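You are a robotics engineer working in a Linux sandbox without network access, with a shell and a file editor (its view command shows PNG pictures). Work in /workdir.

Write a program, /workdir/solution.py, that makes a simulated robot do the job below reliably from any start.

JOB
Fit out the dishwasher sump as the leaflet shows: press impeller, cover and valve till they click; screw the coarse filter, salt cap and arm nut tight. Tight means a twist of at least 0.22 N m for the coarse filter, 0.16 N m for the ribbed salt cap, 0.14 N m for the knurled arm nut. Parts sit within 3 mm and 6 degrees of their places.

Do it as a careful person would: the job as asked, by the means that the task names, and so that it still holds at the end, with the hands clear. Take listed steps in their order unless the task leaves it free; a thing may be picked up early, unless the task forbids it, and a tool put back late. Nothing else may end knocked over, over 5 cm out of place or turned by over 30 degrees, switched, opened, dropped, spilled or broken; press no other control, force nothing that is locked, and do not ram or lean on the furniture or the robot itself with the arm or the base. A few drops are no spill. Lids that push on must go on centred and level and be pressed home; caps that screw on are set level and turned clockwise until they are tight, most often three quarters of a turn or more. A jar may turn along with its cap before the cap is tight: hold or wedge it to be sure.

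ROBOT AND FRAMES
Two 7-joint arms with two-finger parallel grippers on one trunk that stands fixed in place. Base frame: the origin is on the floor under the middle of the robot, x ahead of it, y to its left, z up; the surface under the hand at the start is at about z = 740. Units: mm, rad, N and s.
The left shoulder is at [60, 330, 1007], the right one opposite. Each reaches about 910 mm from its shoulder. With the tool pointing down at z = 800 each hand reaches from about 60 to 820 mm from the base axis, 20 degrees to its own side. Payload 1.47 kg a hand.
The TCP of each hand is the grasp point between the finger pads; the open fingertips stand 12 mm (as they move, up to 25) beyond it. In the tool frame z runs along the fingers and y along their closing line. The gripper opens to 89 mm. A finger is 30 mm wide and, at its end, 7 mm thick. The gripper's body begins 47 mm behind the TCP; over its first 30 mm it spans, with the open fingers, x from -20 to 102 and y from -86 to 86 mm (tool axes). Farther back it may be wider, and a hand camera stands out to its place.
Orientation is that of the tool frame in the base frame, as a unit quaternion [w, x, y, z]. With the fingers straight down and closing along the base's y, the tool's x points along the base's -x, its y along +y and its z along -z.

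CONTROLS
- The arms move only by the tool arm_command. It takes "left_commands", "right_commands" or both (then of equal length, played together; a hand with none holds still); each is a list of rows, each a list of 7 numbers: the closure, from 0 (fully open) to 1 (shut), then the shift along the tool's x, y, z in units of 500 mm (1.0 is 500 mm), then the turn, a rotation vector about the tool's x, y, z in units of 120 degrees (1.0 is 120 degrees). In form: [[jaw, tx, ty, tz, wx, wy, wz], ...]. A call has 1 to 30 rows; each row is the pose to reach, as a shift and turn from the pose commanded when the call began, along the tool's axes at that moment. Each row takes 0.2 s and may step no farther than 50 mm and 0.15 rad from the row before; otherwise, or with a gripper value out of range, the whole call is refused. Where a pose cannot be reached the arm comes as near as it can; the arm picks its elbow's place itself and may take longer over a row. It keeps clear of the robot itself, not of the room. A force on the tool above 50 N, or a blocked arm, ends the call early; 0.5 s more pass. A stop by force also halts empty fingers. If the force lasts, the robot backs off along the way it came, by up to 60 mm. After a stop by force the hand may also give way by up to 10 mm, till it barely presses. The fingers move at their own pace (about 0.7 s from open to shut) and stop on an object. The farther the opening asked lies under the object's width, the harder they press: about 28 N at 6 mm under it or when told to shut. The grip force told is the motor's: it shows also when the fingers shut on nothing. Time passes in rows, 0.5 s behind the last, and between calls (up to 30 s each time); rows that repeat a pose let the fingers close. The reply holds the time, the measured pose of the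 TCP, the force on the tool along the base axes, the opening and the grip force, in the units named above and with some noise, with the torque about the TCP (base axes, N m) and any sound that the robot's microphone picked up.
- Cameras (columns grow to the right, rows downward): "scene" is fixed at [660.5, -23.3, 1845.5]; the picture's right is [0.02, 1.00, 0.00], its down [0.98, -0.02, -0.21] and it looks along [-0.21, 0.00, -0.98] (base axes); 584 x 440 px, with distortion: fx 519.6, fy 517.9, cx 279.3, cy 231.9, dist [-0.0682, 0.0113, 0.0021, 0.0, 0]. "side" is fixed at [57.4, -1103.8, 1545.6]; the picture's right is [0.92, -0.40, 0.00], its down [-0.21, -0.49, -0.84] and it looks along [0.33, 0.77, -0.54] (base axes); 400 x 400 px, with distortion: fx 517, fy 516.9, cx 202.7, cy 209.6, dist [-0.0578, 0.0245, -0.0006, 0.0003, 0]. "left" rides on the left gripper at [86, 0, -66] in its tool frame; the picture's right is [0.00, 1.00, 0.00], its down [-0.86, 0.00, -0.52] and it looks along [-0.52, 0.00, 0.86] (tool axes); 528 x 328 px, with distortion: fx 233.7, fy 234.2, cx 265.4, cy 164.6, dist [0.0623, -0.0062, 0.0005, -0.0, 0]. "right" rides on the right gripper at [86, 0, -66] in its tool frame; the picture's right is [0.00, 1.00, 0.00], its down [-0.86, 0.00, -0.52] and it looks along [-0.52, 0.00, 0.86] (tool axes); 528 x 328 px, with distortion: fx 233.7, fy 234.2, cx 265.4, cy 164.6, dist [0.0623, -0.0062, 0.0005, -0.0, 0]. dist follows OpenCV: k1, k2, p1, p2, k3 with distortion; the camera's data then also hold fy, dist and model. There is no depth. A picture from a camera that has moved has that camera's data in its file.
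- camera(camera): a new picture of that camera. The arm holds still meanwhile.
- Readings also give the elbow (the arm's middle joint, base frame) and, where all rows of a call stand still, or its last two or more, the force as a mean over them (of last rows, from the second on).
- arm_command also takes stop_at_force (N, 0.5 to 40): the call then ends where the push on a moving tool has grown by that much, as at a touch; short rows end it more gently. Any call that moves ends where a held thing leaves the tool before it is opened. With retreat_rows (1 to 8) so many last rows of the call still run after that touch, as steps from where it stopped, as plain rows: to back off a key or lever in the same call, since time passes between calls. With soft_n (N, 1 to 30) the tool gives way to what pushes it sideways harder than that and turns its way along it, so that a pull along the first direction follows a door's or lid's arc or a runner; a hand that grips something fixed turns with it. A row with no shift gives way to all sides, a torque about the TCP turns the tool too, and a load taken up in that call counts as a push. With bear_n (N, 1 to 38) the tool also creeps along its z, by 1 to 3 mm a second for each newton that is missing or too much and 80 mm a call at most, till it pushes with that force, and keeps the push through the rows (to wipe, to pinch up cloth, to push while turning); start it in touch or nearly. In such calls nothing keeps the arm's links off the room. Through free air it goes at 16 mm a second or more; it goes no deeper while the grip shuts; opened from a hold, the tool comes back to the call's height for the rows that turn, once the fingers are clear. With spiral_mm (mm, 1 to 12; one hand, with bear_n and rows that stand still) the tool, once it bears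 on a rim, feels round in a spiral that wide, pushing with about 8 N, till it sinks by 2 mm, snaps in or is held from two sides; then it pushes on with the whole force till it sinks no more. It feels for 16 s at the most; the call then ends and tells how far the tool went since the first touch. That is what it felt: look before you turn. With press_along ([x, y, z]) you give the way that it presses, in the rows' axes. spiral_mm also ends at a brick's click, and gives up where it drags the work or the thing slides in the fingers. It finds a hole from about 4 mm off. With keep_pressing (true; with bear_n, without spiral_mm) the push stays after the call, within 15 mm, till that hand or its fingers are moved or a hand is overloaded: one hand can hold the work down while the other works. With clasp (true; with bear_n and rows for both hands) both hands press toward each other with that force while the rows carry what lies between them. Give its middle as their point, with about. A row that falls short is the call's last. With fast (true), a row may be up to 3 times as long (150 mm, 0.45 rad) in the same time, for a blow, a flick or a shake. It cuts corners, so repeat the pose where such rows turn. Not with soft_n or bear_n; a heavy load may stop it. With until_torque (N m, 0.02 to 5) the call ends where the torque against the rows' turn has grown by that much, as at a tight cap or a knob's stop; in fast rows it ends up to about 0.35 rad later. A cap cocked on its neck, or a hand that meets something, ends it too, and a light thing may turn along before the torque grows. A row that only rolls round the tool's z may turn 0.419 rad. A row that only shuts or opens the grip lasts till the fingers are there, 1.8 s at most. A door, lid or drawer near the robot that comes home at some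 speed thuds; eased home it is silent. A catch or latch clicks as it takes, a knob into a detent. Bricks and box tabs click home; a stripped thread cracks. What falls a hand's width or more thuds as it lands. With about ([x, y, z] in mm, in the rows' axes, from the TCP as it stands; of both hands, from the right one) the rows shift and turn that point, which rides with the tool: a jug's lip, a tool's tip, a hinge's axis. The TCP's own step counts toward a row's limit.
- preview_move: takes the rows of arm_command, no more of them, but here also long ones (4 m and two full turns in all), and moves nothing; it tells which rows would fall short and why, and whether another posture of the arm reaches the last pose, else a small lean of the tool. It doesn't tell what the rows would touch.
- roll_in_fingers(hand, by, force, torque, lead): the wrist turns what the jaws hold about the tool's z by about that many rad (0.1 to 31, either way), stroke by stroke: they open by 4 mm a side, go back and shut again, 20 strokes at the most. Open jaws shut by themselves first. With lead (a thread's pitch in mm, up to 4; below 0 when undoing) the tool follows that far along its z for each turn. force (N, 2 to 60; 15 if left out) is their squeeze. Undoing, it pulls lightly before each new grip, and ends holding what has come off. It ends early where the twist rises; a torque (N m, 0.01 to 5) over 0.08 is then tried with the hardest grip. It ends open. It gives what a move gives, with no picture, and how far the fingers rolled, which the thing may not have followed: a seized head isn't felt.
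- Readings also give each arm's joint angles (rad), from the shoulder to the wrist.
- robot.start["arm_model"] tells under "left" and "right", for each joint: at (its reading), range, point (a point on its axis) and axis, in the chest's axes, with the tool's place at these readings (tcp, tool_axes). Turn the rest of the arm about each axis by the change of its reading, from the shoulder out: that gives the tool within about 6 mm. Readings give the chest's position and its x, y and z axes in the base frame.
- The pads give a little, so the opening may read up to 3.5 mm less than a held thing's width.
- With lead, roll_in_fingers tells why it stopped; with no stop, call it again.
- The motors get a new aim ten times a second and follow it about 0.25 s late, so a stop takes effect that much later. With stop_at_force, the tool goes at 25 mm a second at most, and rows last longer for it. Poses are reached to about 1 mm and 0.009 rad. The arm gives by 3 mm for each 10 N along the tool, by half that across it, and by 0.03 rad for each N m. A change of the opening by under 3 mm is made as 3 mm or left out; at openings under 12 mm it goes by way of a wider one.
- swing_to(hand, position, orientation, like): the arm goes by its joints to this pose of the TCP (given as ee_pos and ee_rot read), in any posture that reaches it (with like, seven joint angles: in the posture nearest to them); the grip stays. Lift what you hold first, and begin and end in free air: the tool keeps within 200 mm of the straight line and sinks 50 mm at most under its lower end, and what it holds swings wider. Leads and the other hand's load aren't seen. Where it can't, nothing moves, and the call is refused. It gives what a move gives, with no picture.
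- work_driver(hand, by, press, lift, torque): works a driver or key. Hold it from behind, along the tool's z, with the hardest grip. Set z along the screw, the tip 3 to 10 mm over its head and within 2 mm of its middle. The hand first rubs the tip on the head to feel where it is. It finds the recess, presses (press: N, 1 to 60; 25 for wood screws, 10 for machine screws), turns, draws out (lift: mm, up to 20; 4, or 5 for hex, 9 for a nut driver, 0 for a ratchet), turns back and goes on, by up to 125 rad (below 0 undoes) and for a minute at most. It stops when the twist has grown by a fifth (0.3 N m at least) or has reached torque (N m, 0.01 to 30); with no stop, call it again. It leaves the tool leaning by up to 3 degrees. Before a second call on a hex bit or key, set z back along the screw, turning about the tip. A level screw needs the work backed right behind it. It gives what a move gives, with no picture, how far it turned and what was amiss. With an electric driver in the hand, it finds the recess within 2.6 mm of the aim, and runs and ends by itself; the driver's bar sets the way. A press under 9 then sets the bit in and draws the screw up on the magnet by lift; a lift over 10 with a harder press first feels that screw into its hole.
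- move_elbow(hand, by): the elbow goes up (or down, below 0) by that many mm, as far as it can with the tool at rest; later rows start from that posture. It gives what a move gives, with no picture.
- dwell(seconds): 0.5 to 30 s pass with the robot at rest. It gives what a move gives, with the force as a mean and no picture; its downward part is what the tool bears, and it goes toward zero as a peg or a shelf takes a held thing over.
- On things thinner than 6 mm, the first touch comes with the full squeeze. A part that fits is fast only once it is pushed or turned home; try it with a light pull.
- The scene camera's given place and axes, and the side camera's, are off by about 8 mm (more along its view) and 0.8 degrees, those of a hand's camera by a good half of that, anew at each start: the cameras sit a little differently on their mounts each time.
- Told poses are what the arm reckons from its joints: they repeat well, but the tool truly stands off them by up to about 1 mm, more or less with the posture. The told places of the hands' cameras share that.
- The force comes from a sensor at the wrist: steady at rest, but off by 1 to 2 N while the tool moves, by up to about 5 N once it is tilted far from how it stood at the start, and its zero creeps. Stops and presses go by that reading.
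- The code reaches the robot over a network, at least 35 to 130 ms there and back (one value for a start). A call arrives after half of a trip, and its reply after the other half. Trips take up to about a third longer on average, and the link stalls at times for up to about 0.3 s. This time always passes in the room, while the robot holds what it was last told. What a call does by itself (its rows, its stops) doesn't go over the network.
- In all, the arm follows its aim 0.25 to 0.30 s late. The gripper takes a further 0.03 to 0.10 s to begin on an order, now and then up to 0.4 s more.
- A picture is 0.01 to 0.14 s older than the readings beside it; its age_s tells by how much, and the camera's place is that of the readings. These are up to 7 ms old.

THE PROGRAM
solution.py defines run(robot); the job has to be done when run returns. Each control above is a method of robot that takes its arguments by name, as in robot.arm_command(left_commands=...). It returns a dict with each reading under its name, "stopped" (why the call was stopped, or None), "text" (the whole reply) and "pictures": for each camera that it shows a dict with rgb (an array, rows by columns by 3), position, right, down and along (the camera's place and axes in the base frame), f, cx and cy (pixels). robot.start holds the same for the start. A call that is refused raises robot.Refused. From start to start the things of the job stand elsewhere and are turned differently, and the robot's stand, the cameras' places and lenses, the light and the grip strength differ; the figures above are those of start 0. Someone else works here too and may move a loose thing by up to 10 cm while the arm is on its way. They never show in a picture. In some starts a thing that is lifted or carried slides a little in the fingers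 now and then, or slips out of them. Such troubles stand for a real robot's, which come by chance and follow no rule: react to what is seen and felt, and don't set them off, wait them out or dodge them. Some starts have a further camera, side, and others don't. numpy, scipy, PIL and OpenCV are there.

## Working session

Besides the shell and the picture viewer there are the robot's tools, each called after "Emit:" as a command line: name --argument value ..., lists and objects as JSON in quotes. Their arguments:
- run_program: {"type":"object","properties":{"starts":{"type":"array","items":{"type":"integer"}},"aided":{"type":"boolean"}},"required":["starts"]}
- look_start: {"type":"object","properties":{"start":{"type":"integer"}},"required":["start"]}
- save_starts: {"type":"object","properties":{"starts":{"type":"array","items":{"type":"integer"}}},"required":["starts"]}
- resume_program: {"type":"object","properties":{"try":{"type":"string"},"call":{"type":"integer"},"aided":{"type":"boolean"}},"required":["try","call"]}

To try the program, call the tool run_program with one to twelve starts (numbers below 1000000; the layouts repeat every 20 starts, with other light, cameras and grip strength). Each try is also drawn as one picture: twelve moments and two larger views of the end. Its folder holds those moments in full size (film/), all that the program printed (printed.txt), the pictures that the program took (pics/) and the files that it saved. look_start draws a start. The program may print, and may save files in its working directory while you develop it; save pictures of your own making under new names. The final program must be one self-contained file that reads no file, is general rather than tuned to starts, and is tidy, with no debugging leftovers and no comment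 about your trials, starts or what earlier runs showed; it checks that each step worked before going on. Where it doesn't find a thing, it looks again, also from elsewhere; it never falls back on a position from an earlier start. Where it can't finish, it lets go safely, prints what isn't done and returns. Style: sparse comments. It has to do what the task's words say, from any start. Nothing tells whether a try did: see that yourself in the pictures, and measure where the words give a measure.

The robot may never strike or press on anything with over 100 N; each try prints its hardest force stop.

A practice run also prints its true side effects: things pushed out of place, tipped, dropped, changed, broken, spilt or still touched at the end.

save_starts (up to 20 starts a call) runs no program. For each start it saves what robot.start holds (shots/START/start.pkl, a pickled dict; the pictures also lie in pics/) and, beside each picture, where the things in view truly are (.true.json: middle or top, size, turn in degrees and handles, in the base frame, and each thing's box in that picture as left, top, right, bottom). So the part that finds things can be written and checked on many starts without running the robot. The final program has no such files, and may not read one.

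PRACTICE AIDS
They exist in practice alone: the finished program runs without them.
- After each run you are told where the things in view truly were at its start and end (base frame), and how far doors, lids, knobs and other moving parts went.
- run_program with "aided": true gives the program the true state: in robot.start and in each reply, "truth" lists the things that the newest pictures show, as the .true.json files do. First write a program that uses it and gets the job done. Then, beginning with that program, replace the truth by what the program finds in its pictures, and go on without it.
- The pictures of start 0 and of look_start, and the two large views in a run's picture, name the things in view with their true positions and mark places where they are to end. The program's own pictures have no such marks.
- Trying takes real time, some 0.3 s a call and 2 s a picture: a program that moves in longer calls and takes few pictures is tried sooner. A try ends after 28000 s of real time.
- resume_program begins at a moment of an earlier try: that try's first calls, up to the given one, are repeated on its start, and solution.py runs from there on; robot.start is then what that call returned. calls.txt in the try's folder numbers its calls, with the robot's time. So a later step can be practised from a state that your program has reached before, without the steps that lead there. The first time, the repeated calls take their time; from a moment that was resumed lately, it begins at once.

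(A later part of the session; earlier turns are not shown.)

```bash
cd /workdir/dev && cat build.sh && wc -l src/*.py && cat src/a_model.py && cat src/b_vision.py
```

```text
#!/bin/bash
cd /workdir/dev
python3 - "$@" <<'PY'
import sys,glob
parts=[open(f).read().strip('\n') for f in sorted(glob.glob('src/*.py'))+sys.argv[1:]]
open('/workdir/solution.py','w').write('\n\n\n'.join(parts)+'\n')
PY
python3 -c "import ast;ast.parse(open('/workdir/solution.py').read())"
  182 src/a_model.py
  239 src/b_vision.py
  164 src/c_arm.py
  117 src/d_bench.py
  109 src/e_job.py
  811 total
"""Fits out the dishwasher sump in the order of the leaflet. Units: mm, rad, N, N m."""
from dataclasses import dataclass

import cv2
import numpy as np
from scipy.ndimage import gaussian_filter1d
from scipy.spatial.transform import Rotation

UP = np.array([0.0, 0.0, 1.0])
TABLE = 740.0
BOARD_HALF = np.array([160.0, 430.0])
BOARD_THICK = 22.0
DECK_HALF = np.array([85.0, 130.0])
DECK_HEIGHT = 50.0
CHAMFER = 0.6

# Places on the housing, from the middle of its deck.
PORT, WELL, SUMP, NECK, TOWER = (53, 30), (51, 90), (-33, 64), (-46, -92), (12, -30)

# Red over green, green over blue, log brightness over the board's; then their spreads.
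COLOURS = {
    "red": ((0.40, 0.05, 0.3), (0.15, 0.08, 1.0)),
    "orange": ((0.30, 0.17, 0.1), (0.13, 0.09, 1.0)),
    "yellow": ((0.08, 0.22, 0.4), (0.07, 0.10, 1.0)),
    "green": ((-0.09, 0.02, 0.2), (0.05, 0.03, 0.9)),
    "cream": ((0.03, 0.06, 1.0), (0.04, 0.03, 0.6)),
    "white": ((0.02, 0.03, 0.9), (0.04, 0.04, 0.7)),
    "grey": ((0.01, 0.02, 0.2), (0.04, 0.04, 0.6)),
    "steel": ((0.01, 0.02, 0.6), (0.06, 0.06, 1.5)),
    "black": ((0.03, 0.05, -0.9), (0.07, 0.08, 0.9)),
}


class Trouble(Exception):
    """A step went wrong in a way that another attempt may mend."""


def rot_z(angle):
    c, s = np.cos(angle), np.sin(angle)
    return np.array([[c, -s, 0], [s, c, 0], [0, 0, 1.0]])


def rotvec(matrix):
    return Rotation.from_matrix(matrix).as_rotvec()


def turned(vector):
    return cv2.Rodrigues(np.asarray(vector, float))[0]


def wrap(angle, period=2 * np.pi):
    return (angle + period / 2) % period - period / 2


def flat(vector):
    return np.linalg.norm(np.asarray(vector)[..., :2], axis=-1)


def tool(yaw, lean=0.0):
    """Fingers down with the camera toward yaw; lean tips the fingers toward the camera."""
    return rot_z(yaw) @ turned([0, -lean, 0]) @ np.diag([1.0, -1.0, -1.0])


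def fingertip(opening):
    """How far the fingertips stand beyond the TCP."""
    return np.sqrt(55 ** 2 - (opening / 2 - 9) ** 2) - 30


def finger_points(opening, side):
    tip, inner = fingertip(opening), opening / 2
    profile = [(inner, tip), (inner + 7, tip), (inner + 13, tip - 25), (inner + 22, tip - 38),
               (inner + 42, -47), (inner, -47)]
    return np.array([(x, side * y, z) for y, z in profile for x in (-15, 0, 15)])


def hand_points(opening):
    """Points on the outside of the gripper and its camera, in the tool frame."""
    body = [(x, y, -47) for x in (-20, 20) for y in (-50, -25, 0, 25, 50)]
    body += [(x, y, z) for x in (50, 76, 102) for y in (-25, 0, 25) for z in (-47, -95)]
    body += [(x, y, -150) for x, y in ((-85, 0), (0, 60), (0, -60))]
    return np.vstack([finger_points(opening, 1), finger_points(opening, -1), body])


def ring(radius, height, wall=0, middle=(0, 0)):
    """Edge points as (point, tangent, normal); with a normal, only shown where that wall is seen."""
    angle = np.linspace(0, 2 * np.pi, 4 * int(4 + radius / 4), endpoint=False)
    out = np.c_[np.cos(angle), np.sin(angle), 0 * angle]
    return np.stack([np.r_[middle, height] + radius * out, np.cross(UP, out), wall * out], axis=1)


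def stroke(start, end, height, spacing=7):
    start, end = np.r_[start, height], np.r_[end, height]
    length = flat(end - start)
    count = int(length / spacing) + 1
    return np.array([(start + (end - start) * (k + 0.5) / count, (end - start) / length, np.zeros(3))
                     for k in range(count)])


def rectangle(half, height, middle=(0, 0), spacing=7):
    corners = np.array([(1, 1), (-1, 1), (-1, -1), (1, -1), (1, 1)]) * half + middle
    return np.vstack([stroke(a, b, height, spacing) for a, b in zip(corners, corners[1:])])


class Shape:
    """How a thing looks: its edges, a ring of points in its colour, and the turn that repeats it."""

    def __init__(self, edges, colour, patch, period=0.0):
        self.edges, self.colour, self.period = np.vstack(edges), colour, period
        self.patch = ring(*patch)[::2, 0]
        self.size = flat(self.edges[:, 0]).max()


def disc(radius, height, colour, hole=0.0):
    edges = [ring(radius, height - CHAMFER), ring(radius, 0, 1)]
    if hole:
        edges.append(ring(hole, height - CHAMFER))
    if height < hole:
        edges.append(ring(hole, 0, -1))
    return Shape(edges, colour, ((radius + hole) / 2, height))


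HOUSING = Shape([rectangle(DECK_HALF, 0), rectangle((45.4, 61.7), 4, SUMP, 12),
                 rectangle((42.7, 59), 4, SUMP, 12), ring(29.5, 0, 0, SUMP), ring(8.7, 0, 0, PORT),
                 ring(22, 8, 0, WELL), ring(18, 8, 0, WELL), ring(21.5, 18, 0, NECK), ring(17, 18, 0, NECK),
                 ring(15, 34, 0, TOWER), ring(7, 59, 0, TOWER)], "steel", (55, 0), 2 * np.pi)


@dataclass(eq=False)
class Part:
    name: str
    shape: Shape
    half: tuple           # half sizes in plan; one number for a round part
    height: float
    width: float          # across the grip, which lies along the part's x
    grip: float           # fingertips over the part's foot
    place: tuple
    entry: float          # foot over the deck where it first meets the housing
    rest: float           # the same where it rests before it is pressed or screwed
    seat: float           # the same when fitted
    fit: str = "lay"      # or "press" or "screw"
    torque: float = 0.0
    pitch: float = 0.0
    offset: float = 0.0   # of the grip from the middle, for a part taken by its wall
    foot: np.ndarray = None
    yaw: float = 0.0
    tilt: float = 0.0
    fitted: bool = False

    @property
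    def depth(self):
        """How far its foot hangs under the TCP."""
        return self.grip + fingertip(self.width)

    def solid(self, foot, yaw):
        return foot + self.height * UP, yaw, self.half, foot[2]


def kit():
    """The parts in the order of the leaflet."""
    valve = Shape([ring(10.9, 28.3), ring(11.5, 15, 1), ring(8.3, 0, 1)], "red", (6, 28.7))
    impeller = Shape([ring(16.1, 0.8), ring(5.9, 23.7)], "white", (3, 24))
    micro = Shape([ring(28.6, 45.6), ring(25.6, 45.6), ring(28.6, 0, 1)], "steel", (27, 46))
    plate = Shape([rectangle((42, 58), 3), ring(33.5, 12), ring(29.3, 12)], "steel", (31.4, 12), np.pi)
    coarse = Shape([ring(32.8, 39.6), ring(21.2, 39.6), ring(23.5, 0, 1)]
                   + [stroke((x, -27), (x, 27), 54.3, 4) for x in (-5.2, 5.2)], "green", (27, 40), np.pi)
    spray = Shape([stroke((21.2 * x, 15 * y), (9.2 * x, 115 * y), 13.3) for x in (-1, 1) for y in (-1, 1)]
                  + [ring(7.8, 14)], "grey", (14, 14), np.pi)
    return [
        Part("check valve", valve, (11.5,), 28.7, 22.4, 19, PORT, 0, -15, -16, "press"),
        Part("pump impeller", impeller, (16,), 24, 12, 15.5, WELL, 8, -6, -7, "press"),
        Part("micro filter", micro, (28.6,), 46, 57, 38, SUMP, 0, -34, -34),
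        Part("pump cover", disc(25.9, 22, "cream"), (26,), 22, 51.2, 8, WELL, 17, 1, 0, "press"),
        Part("seal ring", disc(28.2, 4, "orange", 22.5), (28,), 4, 11.6, 1.6, NECK, 18, 16.4, 0, offset=22.2),
        Part("flat filter", plate, (42, 58), 22, 66.8, 4.5, SUMP, 12, 0, 0),
        Part("ribbed salt cap", disc(27.2, 19, "grey"), (27,), 19, 54, 6, NECK, 18, 11, 5, "screw", 0.16, 3),
        Part("coarse filter", coarse, (33,), 56, 10, 42.5, SUMP, 12, -21.5, -23.3, "screw", 0.22),
        Part("bearing ring", disc(16.15, 7, "white", 7.4), (16,), 7, 32, 1, TOWER, 73, 34, 34),
        Part("short spray arm", spray, (21, 125), 14, 42, 2.5, TOWER, 73, 41, 41),
        Part("thrust washer", disc(13, 4, "yellow", 7.5), (13,), 4, 26, 0.6, TOWER, 73, 55, 55),
        Part("knurled arm nut", disc(14.7, 18, "black"), (14.6,), 18, 29.8, 5, TOWER, 73, 67, 60,
             "screw", 0.14, 1.5),
    ]
def plan_gap(points, solid):
    """The distance in plan from an upright prism, given as (middle of top, yaw, half sizes, bottom)."""
    top, yaw, half, _ = solid
    local = (points - top) @ rot_z(yaw)
    if len(half) == 1:
        return flat(local) - half[0]
    return (np.abs(local[..., :2]) - half).max(axis=-1)


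def chroma(rgb):
    total = rgb.sum(axis=-1) + 30
    return (rgb[..., 0] - rgb[..., 1]) / total, (rgb[..., 1] - rgb[..., 2]) / total


def is_blue(rgb):
    red, green = chroma(rgb)
    return (red < -0.035) & (green < -0.02) & (red + green < -0.08)


class View:
    """A picture and its camera; that of a hand also knows the tool's pose and hides the fingers."""

    def __init__(self, picture, arm=None):
        self.rgb = picture["rgb"].astype(np.float32)
        self.focal = np.array([picture["f"], picture.get("fy", picture["f"])])
        self.centre = np.array([picture["cx"], picture["cy"]])
        self.distortion = picture.get("dist", np.zeros(5))
        self.origin = np.array(picture["position"], float)
        self.axes = np.array([picture["right"], picture["down"], picture["along"]]).T
        self.mount = np.zeros(6)
        self.frame = np.pad(np.ones(np.array(self.rgb.shape[:2]) - 10, np.uint8), 5)
        self.usable = self.frame.copy()
        blue = self.rgb[is_blue(self.rgb)]
        self.light = np.median(blue.mean(axis=1)) if len(blue) > 2000 else 80.0
        if arm:
            self.mount, self.opening = arm.mount, arm.opening
            self.tool_rot = self.axes @ arm.camera_axes.T
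            self.tool_pos = self.origin - self.tool_rot @ arm.camera_place - arm.bias * UP
            for side in (1, -1):
                finger = self.project(self.tool_pos + finger_points(arm.opening, side) @ self.tool_rot.T)
                hull = cv2.convexHull(finger.round().astype(np.int32))
                cv2.fillConvexPoly(self.usable, hull, 0)
                cv2.polylines(self.usable, [hull], True, 0, 7)

    def project(self, points, mount=None):
        mount = self.mount if mount is None else mount
        local = (points - self.origin - self.axes @ mount[:3]) @ (self.axes @ turned(mount[3:]))
        x, y = (np.clip(local[..., k] / np.maximum(local[..., 2], 1), -2, 2) for k in (0, 1))
        k1, k2, p1, p2, k3 = self.distortion
        r2 = x * x + y * y
        held = np.minimum(r2, 2.5)
        gain = 1 + held * (k1 + held * (k2 + held * k3))
        return self.centre + self.focal * np.stack([x * gain + 2 * p1 * x * y + p2 * (r2 + 2 * x * x),
                                                    y * gain + 2 * p2 * x * y + p1 * (r2 + 2 * y * y)], axis=-1)

    def sample(self, pixels):
        """The colours at a 2D array of pixels, and whether each may be used."""
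        pixels = pixels.astype(np.float32)
        return (cv2.remap(self.rgb, pixels, None, cv2.INTER_CUBIC, borderMode=cv2.BORDER_REPLICATE),
                cv2.remap(self.usable, pixels, None, cv2.INTER_NEAREST) > 0)

    def plan(self, xs, ys, height):
        """The picture as it would lie on a level plane."""
        return self.sample(self.project(np.stack(np.broadcast_arrays(xs[:, None], ys, height), axis=-1)))

    def shows(self, points, solids=()):
        pixels = self.project(points)[None].astype(np.float32)
        framed, free = (cv2.remap(mask, pixels, None, cv2.INTER_NEAREST)[0] > 0 for mask in (self.frame, self.usable))
        seen = free | framed & (np.abs((points - self.tool_pos) @ self.tool_rot[:, 1]) < self.opening / 2 - 0.5)
        rise = (self.origin - points) / (self.origin - points)[:, 2:]
        for solid in solids:
            room = solid[0][2] - points[:, 2]
            heights = np.linspace(np.maximum(solid[3] - points[:, 2], 0), room, 6)
            crossed = (plan_gap(points + heights[..., None] * rise, solid) < 2).any(axis=0)
            seen &= ~(crossed & (room > 4.5))
        return seen

    def likeness(self, rgb, colour):
        features = np.stack([*chroma(rgb), np.log(np.maximum(rgb.mean(axis=-1), 5) / self.light)], axis=-1)
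        middle, spread = COLOURS[colour]
        return np.exp(-0.5 * (((features - middle) / spread) ** 2).sum(axis=-1))

    def edges_near(self, points, tangents, window):
        """For each point the nearest marked edge across its tangent: pixel, normal, and if there is one."""
        pixels = self.project(points)
        normals = (self.project(points + 0.5 * tangents) - pixels)[:, ::-1] * (1, -1)
        normals /= np.linalg.norm(normals, axis=1, keepdims=True) + 1e-9
        steps = np.arange(-window - 2, window + 2.1, 0.5)
        across, along = pixels[:, None] + steps[:, None] * normals[:, None], normals[:, None, ::-1] * (1, -1)
        left, middle, right = (self.sample(across + k * along)[0] for k in (-1, 0, 1))
        slope = np.linalg.norm(gaussian_filter1d(left + 2 * middle + right, 1.0, axis=1, order=1), axis=2) / 2
        skew = np.linalg.norm(gaussian_filter1d(left - right, 1.0, axis=1), axis=2)[:, 4:-4] / 2
        before, at, after = slope[:, 3:-5], slope[:, 4:-4], slope[:, 5:-3]
        peaks = (at >= before) & (at > after) & (at > 4) & (skew < 0.4 * at)
        merit = peaks * np.sqrt(at) * np.exp(-(steps[4:-4] / window) ** 2)
        best = np.arange(len(points)), merit.argmax(axis=1)
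        bend = np.minimum((before - 2 * at + after)[best], -1e-6)
        shift = steps[4:-4][best[1]] + 0.25 * (before - after)[best] / bend
        return pixels + shift[:, None] * normals, normals, merit.max(axis=1) > 0


@dataclass
class Sighting:
    foot: np.ndarray
    rot: np.ndarray
    shown: float = 0.0    # share of the thing's edges that lie in view
    support: float = 0.0  # share of those that the picture has
    colour: float = 0.0
    matches: tuple = None

    @property
    def yaw(self):
        return np.arctan2(self.rot[1, 0], self.rot[0, 0])

    @property
    def tilt(self):
        return np.arccos(min(self.rot[2, 2], 1))

    @property
    def score(self):
        return self.support * min(self.shown / 0.5, 1) * min(self.colour / 0.7, 1) ** 0.3


def robust_solve(residuals, values, spread, scale):
    """Least squares that ignores outliers; each value is drawn toward zero, less the wider its spread."""
    values, free = values.copy(), np.flatnonzero(spread)
    for _ in range(4):
        miss = residuals(values)
        slopes = np.array([(residuals(values + 1e-4 * np.eye(len(values))[k]) - miss) / 1e-4 for k in free])
        weighted = slopes / (1 + (miss / scale) ** 2) / (2 * scale) ** 2
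        pull = spread[free] ** -2.0
        values[free] -= np.linalg.solve(weighted @ slopes.T + np.diag(pull), weighted @ miss + pull * values[free])
    return values


def fit(view, shape, foot, rot, spread, solids=(), windows=(4, 3, 2, 1.5), pivot=0.0):
    """Moves a shape onto the picture's edges; spread is its freedom along and about its own axes."""
    def pose(values):
        new = rot @ turned(values[3:])
        return foot + rot @ (values[:3] + pivot * UP) - pivot * new[:, 2], new

    def residuals(values):
        origin, axes = pose(values)
        return ((view.project(origin + model @ axes.T) - pixels) * normals).sum(axis=1)

    values = np.zeros(6)
    for window in windows:
        origin, axes = pose(values)
        points, tangents, walls = (shape.edges @ axes.T).transpose(1, 0, 2)
        points = points + origin
        facing = (walls * (view.origin - points)).sum(axis=1) >= 25 * np.linalg.norm(walls, axis=1)
        seen = facing & view.shows(points, solids)
        pixels, normals, found = view.edges_near(points, tangents, window)
        model, pixels, normals = (a[seen & found] for a in (shape.edges[:, 0], pixels, normals))
        if len(model) < 8:
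            return Sighting(origin, axes, seen.sum() / facing.sum())
        values = robust_solve(residuals, values, np.array(spread, float), window / 5)
    origin, axes = pose(values)
    patch = origin + shape.patch @ axes.T
    likeness = view.likeness(view.sample(view.project(patch)[None])[0][0], shape.colour)[view.shows(patch, solids)]
    return Sighting(origin, axes, seen.sum() / facing.sum(), (np.abs(residuals(values)) < 0.8).sum() / seen.sum(),
                    np.median(likeness) if len(likeness) else 0.0, (model, pixels, normals))


def candidates(view, shape, middle, span, count=4):
    """Likely poses (foot, yaw) of an upright shape within span of middle, at its height."""
    cell = max(1.0, shape.size / 40)
    margin = int(shape.size / cell) + 2
    xs, ys = (c + cell * np.arange(-int(s / cell) - margin, int(s / cell) + margin + 1) for c, s in zip(middle, span))
    edges = shape.edges[~shape.edges[:, 2].any(axis=1)]
    edges = edges[::len(edges) // 64 + 1]
    layers = {}
    for height in set(edges[:, 0, 2]):
        rgb, usable = view.plan(xs, ys, middle[2] + height)
        rgb = cv2.GaussianBlur(rgb, (0, 0), 0.7)
        dx, dy = np.gradient(rgb, axis=(0, 1))
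        twice = ((dx + 1j * dy) ** 2).sum(axis=2) * usable / ((dx * dx + dy * dy).sum(axis=2) + 60)
        for sector in range(8):
            layer = (-twice * np.exp(-1j * sector * np.pi / 4)).real.astype(np.float32)
            layers[height, sector] = cv2.GaussianBlur(layer, (0, 0), 0.8)
    rgb, usable = view.plan(xs, ys, middle[2] + shape.patch[0, 2])

    def mean_at(points, maps):
        cells = np.round(points[:, :2] / cell).astype(int) + margin
        return sum(m[i:i + len(xs) - 2 * margin:2, j:j + len(ys) - 2 * margin:2] for (i, j), m in zip(cells, maps)) / len(cells)

    colour = mean_at(shape.patch, [view.likeness(rgb, shape.colour) * usable] * len(shape.patch))
    yaws = np.arange(0, shape.period + 1e-6, 2 * cell / shape.size)
    scores = []
    for yaw in yaws:
        sectors = np.round((np.arctan2(edges[:, 1, 1], edges[:, 1, 0]) + yaw) * 8 / np.pi).astype(int) % 8
        scores.append(mean_at(edges[:, 0] @ rot_z(yaw).T, [layers[k] for k in zip(edges[:, 0, 2], sectors)]))
    best_yaw, score = yaws[np.argmax(scores, axis=0)], np.max(scores, axis=0) * np.minimum(colour + 0.05, 0.4)
    found = []
    for _ in range(count):
        i, j = np.unravel_index(score.argmax(), score.shape)
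        found.append((np.array([xs[margin + 2 * i], ys[margin + 2 * j], middle[2]]), best_yaw[i, j]))
        score[max(i - 3, 0):i + 4, max(j - 3, 0):j + 4] = -1
    return found


def calibrate(views, sightings, deck_height):
    """The hand camera's true seat on its mount, from views of the housing with the hand turned."""
    guess = np.r_[np.mean([s.foot[:2] for s in sightings], axis=0), deck_height]

    def residuals(values):
        origin, axes = guess + np.r_[values[6:8], 0], rot_z(sightings[0].yaw + values[8])
        return np.concatenate([((view.project(origin + model @ axes.T, values[:6]) - pixels) * normals).sum(axis=1)
                               for view, (model, pixels, normals) in zip(views, [s.matches for s in sightings])])

    values = np.zeros(9)
    for scale in (5, 1, 0.4):
        values = robust_solve(residuals, values, np.array([4, 4, 4, 0.01, 0.01, 0.01, 20, 20, 0.1]), scale)
    return values[:6], guess + np.r_[values[6:8], 0], sightings[0].yaw + values[8], np.median(np.abs(residuals(values)))


def find_board(views):
    """The blue board's middle and yaw, and the share of it that shows."""
    cell, height = 5.0, TABLE + BOARD_THICK
    grid = np.arange(-750, 751, cell)
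    plans = [view.plan(grid + 550, grid, height) for view in views]
    blue = np.max([is_blue(rgb) & usable for rgb, usable in plans], axis=0).astype(np.float32)
    size = (2 * BOARD_HALF[::-1] / cell).astype(int) + 1
    results = []
    for yaw in np.radians(np.arange(-30, 31, 2)):
        spin = cv2.getRotationMatrix2D((len(grid) // 2, len(grid) // 2), -np.degrees(yaw), 1)
        straight = cv2.warpAffine(blue, spin, blue.shape)
        share = cv2.blur(straight, tuple(size - 4)) + cv2.blur(straight, tuple(size))
        score = cv2.GaussianBlur(share - cv2.blur(straight, tuple(size + 12)), (0, 0), 2)
        i, j = np.unravel_index(score.argmax(), score.shape)
        results.append((score[i, j], rot_z(yaw) @ [grid[i], grid[j], height] + [550, 0, 0], yaw, share[i, j] / 2))
    return max(results, key=lambda r: r[0])[1:]


def search(view, shape, middle, span, spread, solids=(), windows=(4, 3, 2, 1.5)):
    """Sightings of an upright shape around middle, the best first."""
    sightings = [fit(view, shape, foot, rot_z(yaw), spread, solids, windows)
                 for foot, yaw in candidates(view, shape, middle, span)]
    return sorted(sightings, key=lambda s: -s.score)
```

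```bash
cd /workdir/dev && cat src/c_arm.py && cat src/d_bench.py
```

```text
class Linkage:
    """The arm's kinematics, to foresee where the elbow will go."""

    def __init__(self, start, side):
        model = start["arm_model"][side]
        origin, axes = np.array(start["chest position"]), np.array(start["chest axes"])
        self.zero = np.array(model["at"])
        self.points = np.array(model["point"]) @ axes + origin
        self.axes = np.array(model["axis"]) @ axes
        self.axes /= np.linalg.norm(self.axes, axis=1, keepdims=True)
        self.tcp = np.array(model["tcp"]) @ axes + origin
        self.tool = Rotation.from_matrix((np.array(model["tool_axes"]) @ axes).T).as_matrix()

    def forward(self, joints):
        rot, shift, points, axes = np.eye(3), np.zeros(3), [], []
        for point, axis, angle in zip(self.points, self.axes, joints - self.zero):
            points.append(rot @ point + shift)
            axes.append(rot @ axis)
            step = turned(axis * angle)
            shift, rot = shift + rot @ (point - step @ point), rot @ step
        return rot @ self.tcp + shift, rot @ self.tool, np.array(points), np.array(axes)

    def solve(self, joints, pos, rot, locked=None):
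        joints = np.array(joints, float)
        for _ in range(30):
            p, r, points, axes = self.forward(joints)
            miss = np.r_[pos - p, 300 * cv2.Rodrigues(rot @ r.T)[0].ravel()]
            if np.linalg.norm(miss) < 2:
                break
            jac = np.vstack([np.cross(axes, p - points).T, 300 * axes.T])
            if locked is not None:
                jac[:, locked] = 0
            step = np.linalg.solve(jac.T @ jac + 50 * np.eye(7), jac.T @ miss)
            joints += step / max(1, np.abs(step).max() / 0.2)
        return joints

    def outermost(self, joints, poses):
        """How far to its side the elbow's housing gets while the tool follows the poses."""
        reach = []
        for pos, rot in poses:
            joints = self.solve(joints, pos, rot)
            _, _, points, axes = self.forward(joints)
            reach.append(abs(points[3][1]) + 80 * abs(axes[3][1]) + 50)
        return max(reach)


class Arm:
    def __init__(self, robot, side):
        self.robot, self.side = robot, side
        self.sign = 1 if side == "left" else -1
        self.linkage = Linkage(robot.start, side)
        self.shoulder = self.linkage.points[0]
        self.mount = np.zeros(6)
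        self.bias = 0.0
        self.jaw = 0.0
        self.load, self.hold = None, None
        self.heard = ""
        self.read(robot.start)
        camera = View(robot.start["pictures"][side])
        self.camera_place = self.rot.T @ (camera.origin - self.pos)
        self.camera_axes = self.rot.T @ camera.axes

    def read(self, reply):
        def get(name):
            return np.array(reply[f"{self.side}_{name}"], float)

        self.reply = reply
        self.pos, self.joints = get("ee_pos") - self.bias * UP, get("joint angles")
        self.rot = Rotation.from_quat(np.roll(get("ee_rot"), -1)).as_matrix()
        self.force, self.torque = get("wrist_force"), get("torque")
        self.opening, self.squeeze = float(get("grip_width")), float(get("finger_force"))
        self.heard += "".join(t for t in reply["text"].splitlines() if t.startswith("heard"))
        return reply

    def bearing(self, pos):
        return np.arctan2(*(pos - self.shoulder)[1::-1])

    @property
    def yaw(self):
        """The camera's direction, counted on the turn that the wrist is on."""
        rough = self.bearing(self.pos) + self.sign * self.joints[6]
        return rough + wrap(np.arctan2(self.rot[1, 0], self.rot[0, 0]) - rough)

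    def ceiling(self, pos):
        """The greatest height at which the upright tool gets to this spot."""
        out = max(np.linalg.norm((pos - self.shoulder)[:2]) - 76, 0)
        return self.shoulder[2] - 247 + np.sqrt(max(643 ** 2 - out ** 2, 0))

    def within_reach(self, pos):
        pos = np.array(pos, float)
        while self.ceiling(pos) < pos[2]:
            pos -= rot_z(self.bearing(pos)) @ [5, 0, 0]
        return pos

    def look(self):
        return View(self.robot.camera(camera=self.side)["pictures"][self.side], self)

    def command(self, rows, **options):
        rows = [[float(v) for v in row] for row in rows]
        return self.read(self.robot.arm_command(**{f"{self.side}_commands": rows}, **options))

    def follow(self, poses, **options):
        """Runs through the poses; tells whether it got to the last."""
        for first in range(0, len(poses), 14):
            rows = [np.r_[self.jaw, self.rot.T @ (p - self.pos) / 500,
                          rotvec(self.rot.T @ r) / np.radians(120)] for p, r in poses[first:first + 14]]
            if self.command(rows, **options)["stopped"]:
                return False
        return True

    def line(self, pos, rot=None, step=35.0, **options):
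        turn = np.zeros(3) if rot is None else rotvec(self.rot.T @ rot)
        count = int(max(np.linalg.norm(pos - self.pos) / step, np.linalg.norm(turn) / 0.12)) + 1
        poses = [(self.pos + (pos - self.pos) * t, self.rot @ turned(turn * t))
                 for t in np.arange(1, count + 1) / count]
        return self.follow(poses + poses[-1:], **options)

    def settle(self, pos, rot, within=0.5):
        for _ in range(6):
            miss = np.linalg.norm(pos - self.pos)
            if miss < within and np.linalg.norm(rotvec(self.rot.T @ rot)) < 0.008:
                return
            self.line(pos, rot, step=12)
        if np.linalg.norm(pos - self.pos) > 2.5:
            raise Trouble(f"the {self.side} hand did not get to its place")

    def rise(self, by, step=35.0, **options):
        return self.line(self.pos + by * UP, step=step, **options)

    def jaws(self, opening):
        self.jaw = float(np.clip(1 - opening / 89, 0, 1))
        self.command([[self.jaw] + [0] * 6])

    def bear(self, force, rows=6, **options):
        self.command([[self.jaw] + [0] * 6] * rows, bear_n=force, **options)

    def lower(self, height, force=6):
        """Creeps down until the tool bears, or is plainly under the height where it should."""
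        for _ in range(4):
            before = self.pos[2]
            self.bear(force, int(np.clip((before - height) / (0.38 * force) + 4, 4, 30)))
            if before - self.pos[2] < 0.7 or self.force[2] > force / 2 or self.pos[2] < height - 4:
                return

    def twist(self, angle, torque, pace):
        """Turns clockwise with a light push; tells whether the twist rose to the torque."""
        turns = np.linspace(0, angle, min(int(angle / pace), 28) + 2)[1:]
        self.command([[self.jaw, 0, 0, 0, 0, 0, t / np.radians(120)] for t in turns],
                     bear_n=4, until_torque=torque + max(self.torque[2], 0))
        return "torque" in (self.reply["stopped"] or "")

    def tuck_elbow(self, poses, limit):
        """Swivels the elbow first if the poses would take it out beyond the limit."""
        if self.linkage.outermost(self.joints, poses) <= limit:
            return
        postures = []
        for swivel in (0.0, -0.3, 0.3, -0.6):
            guess = self.joints + (self.joints[2] - swivel) * np.array([1, 0, -1, 0, 0, 0, 0])
            postures.append(self.linkage.solve(guess, self.pos, self.rot, locked=2))
        best = min(postures, key=lambda q: max(self.linkage.outermost(q, poses), limit - 10))
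        if abs(best[2] - self.joints[2]) > 0.08:
            self.read(self.robot.swing_to(
                hand=self.side, position=(self.pos + self.bias * UP).tolist(), like=best.tolist(),
                orientation=np.roll(Rotation.from_matrix(self.rot).as_quat(), 1).tolist()))
class Bench:
    """What stands where, and hand poses and paths that keep clear of it."""

    def __init__(self, parts):
        self.parts = parts
        self.board, self.board_yaw = None, 0.0
        self.deck, self.deck_yaw = None, 0.0

    @property
    def floor(self):
        return self.deck[2] - DECK_HEIGHT

    def on_deck(self, place, height=0.0):
        return self.deck + rot_z(self.deck_yaw) @ np.r_[place, height]

    def on_board(self, points):
        return (points - self.board) @ rot_z(self.board_yaw)

    def move_deck(self, middle, yaw):
        self.deck[:2], turn = middle[:2], wrap(yaw - self.deck_yaw)
        self.deck_yaw += turn
        for part in self.parts:
            if part.fitted:
                part.foot, part.yaw = self.on_deck(part.place, part.seat), part.yaw + turn

    def housing_shape(self):
        """The housing with the round parts that it already holds."""
        edges = [p.shape.edges + [np.r_[p.place, p.seat], np.zeros(3), np.zeros(3)]
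                 for p in self.parts if p.fitted and p.fit != "lay" and not p.shape.period]
        return Shape([HOUSING.edges] + edges, HOUSING.colour, (55, 0), HOUSING.period)

    def solids(self, without=()):
        fixed = [((0, 0), 0, DECK_HALF), ((25, -141), -12, (12, 12)), (SUMP, 4, (46, 62)), (WELL, 8, (22,)),
                 (NECK, 18, (22,)), (TOWER, 34, (18,)), (TOWER, 59, (7,)), (TOWER, 73, (4,))]
        return ([(self.on_deck(place, top), self.deck_yaw, half, self.floor) for place, top, half in fixed]
                + [p.solid(p.foot, p.yaw) for p in self.parts if p.foot is not None and p not in without])

    def clearance(self, points, without=()):
        """The least gap to the things, to the leaflet behind the board and to the walls beside it."""
        local = self.on_board(points)
        gaps = [BOARD_HALF[0] + 25 + 0.6 * (points[:, 2] - TABLE) - local[:, 0],
                BOARD_HALF[1] + 130 - np.abs(local[:, 1])]
        gaps += [np.maximum(plan_gap(points, s), points[:, 2] - s[0][2]) for s in self.solids(without)]
        return min(gap.min() for gap in gaps)

    @staticmethod
    def load_points(arm):
        if arm.load is None:
            return np.zeros((0, 3))
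        hy, hx = arm.load.half[0], arm.load.half[-1]
        return arm.hold + np.array([(x, y, 0) for x in np.linspace(-hx, hx, 2 * int(hx / 12) + 3)
                                    for y in np.linspace(-hy, hy, 2 * int(hy / 12) + 3)])

    def travel(self, arm, pos, yaw, lean=0.0):
        """Up, across at the lowest safe height, and down to the pose."""
        start, start_yaw = arm.pos, arm.yaw
        start_lean = np.arcsin(arm.rot[2, 0])
        count = int(max(np.linalg.norm((pos - start)[:2]) / 30, abs(yaw - start_yaw) / 0.13,
                        abs(lean - start_lean) / 0.05)) + 1
        share = np.arange(count + 1) / count
        spots = start + share[:, None] * (pos - start)
        rots = [tool(start_yaw + t * (yaw - start_yaw), start_lean + t * (lean - start_lean)) for t in share]
        body = np.vstack([hand_points(arm.opening), hand_points(89 * (1 - arm.jaw)), self.load_points(arm)])

        def clear_height(spot, rot):
            points = np.r_[spot[:2], 0] + body @ rot.T
            tops = [self.floor - points[:, 2].min()]
            for solid in self.solids([arm.load]):
                near = plan_gap(points, solid) < 22
                if near.any():
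                    tops.append(solid[0][2] - points[near, 2].min())
            return max(tops)

        needed = np.array([clear_height(s, r) for s, r in zip(spots, rots)])
        height = max(needed.max() + 15, min(start[2], pos[2]))
        level = np.maximum(np.linspace(max(start[2], height), max(pos[2], height), count + 1), height)
        if not lean and abs(start_lean) < 0.05:
            level = np.maximum(np.minimum(level, [arm.ceiling(s) for s in spots]), needed + 6)
        poses = [(np.r_[s[:2], z], r) for s, z, r in zip(spots, level, rots)]
        if level[0] > start[2] + 2 and not arm.line(poses[0][0]):
            raise Trouble(f"the {arm.side} hand was stopped as it rose")
        arm.tuck_elbow(poses[1::2] + [(pos, rots[-1])], arm.sign * self.board[1] + BOARD_HALF[1] + 140)
        down = [(poses[-1][0] + (pos - poses[-1][0]) * t, rots[-1])
                for t in np.linspace(0, 1, int(abs(level[-1] - pos[2]) / 30) + 2)]
        if not arm.follow(poses[1:] + down + down[-1:]):
            raise Trouble(f"the {arm.side} hand was stopped on its way")
        if np.linalg.norm(arm.pos - pos) > 3:
            arm.settle(pos, rots[-1], within=2)

    def best_yaw(self, arm, foot, part=None, key=None, liked=None):
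        """(gap, yaw) for the open hand at a part's foot; with key, the fingers close along that."""
        middle = arm.bearing(foot)
        liked = arm.yaw if liked is None else liked
        if key is None:
            options = middle + np.radians(np.arange(-135, 136, 15))
        else:
            options = [y for y in key + np.pi * (np.arange(-3, 3) + 0.5) if abs(y - middle) < 2.6]
        body = hand_points(part.width + 14) - (0, part.offset, part.depth) if part else hand_points(0) - 24 * UP
        gaps = [(self.clearance(foot + body @ tool(y).T, [part]), y) for y in options]
        return max(gaps, key=lambda g: min(g[0], 10) - abs(g[1] - liked))

    def free_spot(self, arms, near, part=None):
        """A place on the board where these hands can set the part down and take it, or touch the board."""
        room = part.half if part else (15,)
        xs, ys = (np.arange(-h + r + 8, h - r - 7, 12) for h, r in zip(BOARD_HALF, (room[0], room[-1])))
        grid = np.stack(np.broadcast_arrays(xs[:, None], ys, 0), axis=-1).reshape(-1, 3)
        spots = self.board + grid @ rot_z(self.board_yaw).T
        outline = (ring(room[0], 0) if len(room) == 1 else rectangle(room, 0))[:, 0] @ rot_z(self.board_yaw).T
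        gaps = np.min([plan_gap(spots[:, None] + outline, s) for s in self.solids([part])], axis=(0, 2))
        key = self.board_yaw if part and part.shape.period else None
        for spot in sorted(spots[gaps > 14], key=lambda s: flat(s - near)):
            if all(self.reaches(a, spot + 130 * UP) and self.best_yaw(a, spot, part, key)[0] > 8 for a in arms):
                return spot
        raise Trouble("there is no free spot on the board")

    def reaches(self, arm, pos):
        return arm.ceiling(pos) > pos[2] and arm.sign * self.on_board(pos)[1] > -170
```

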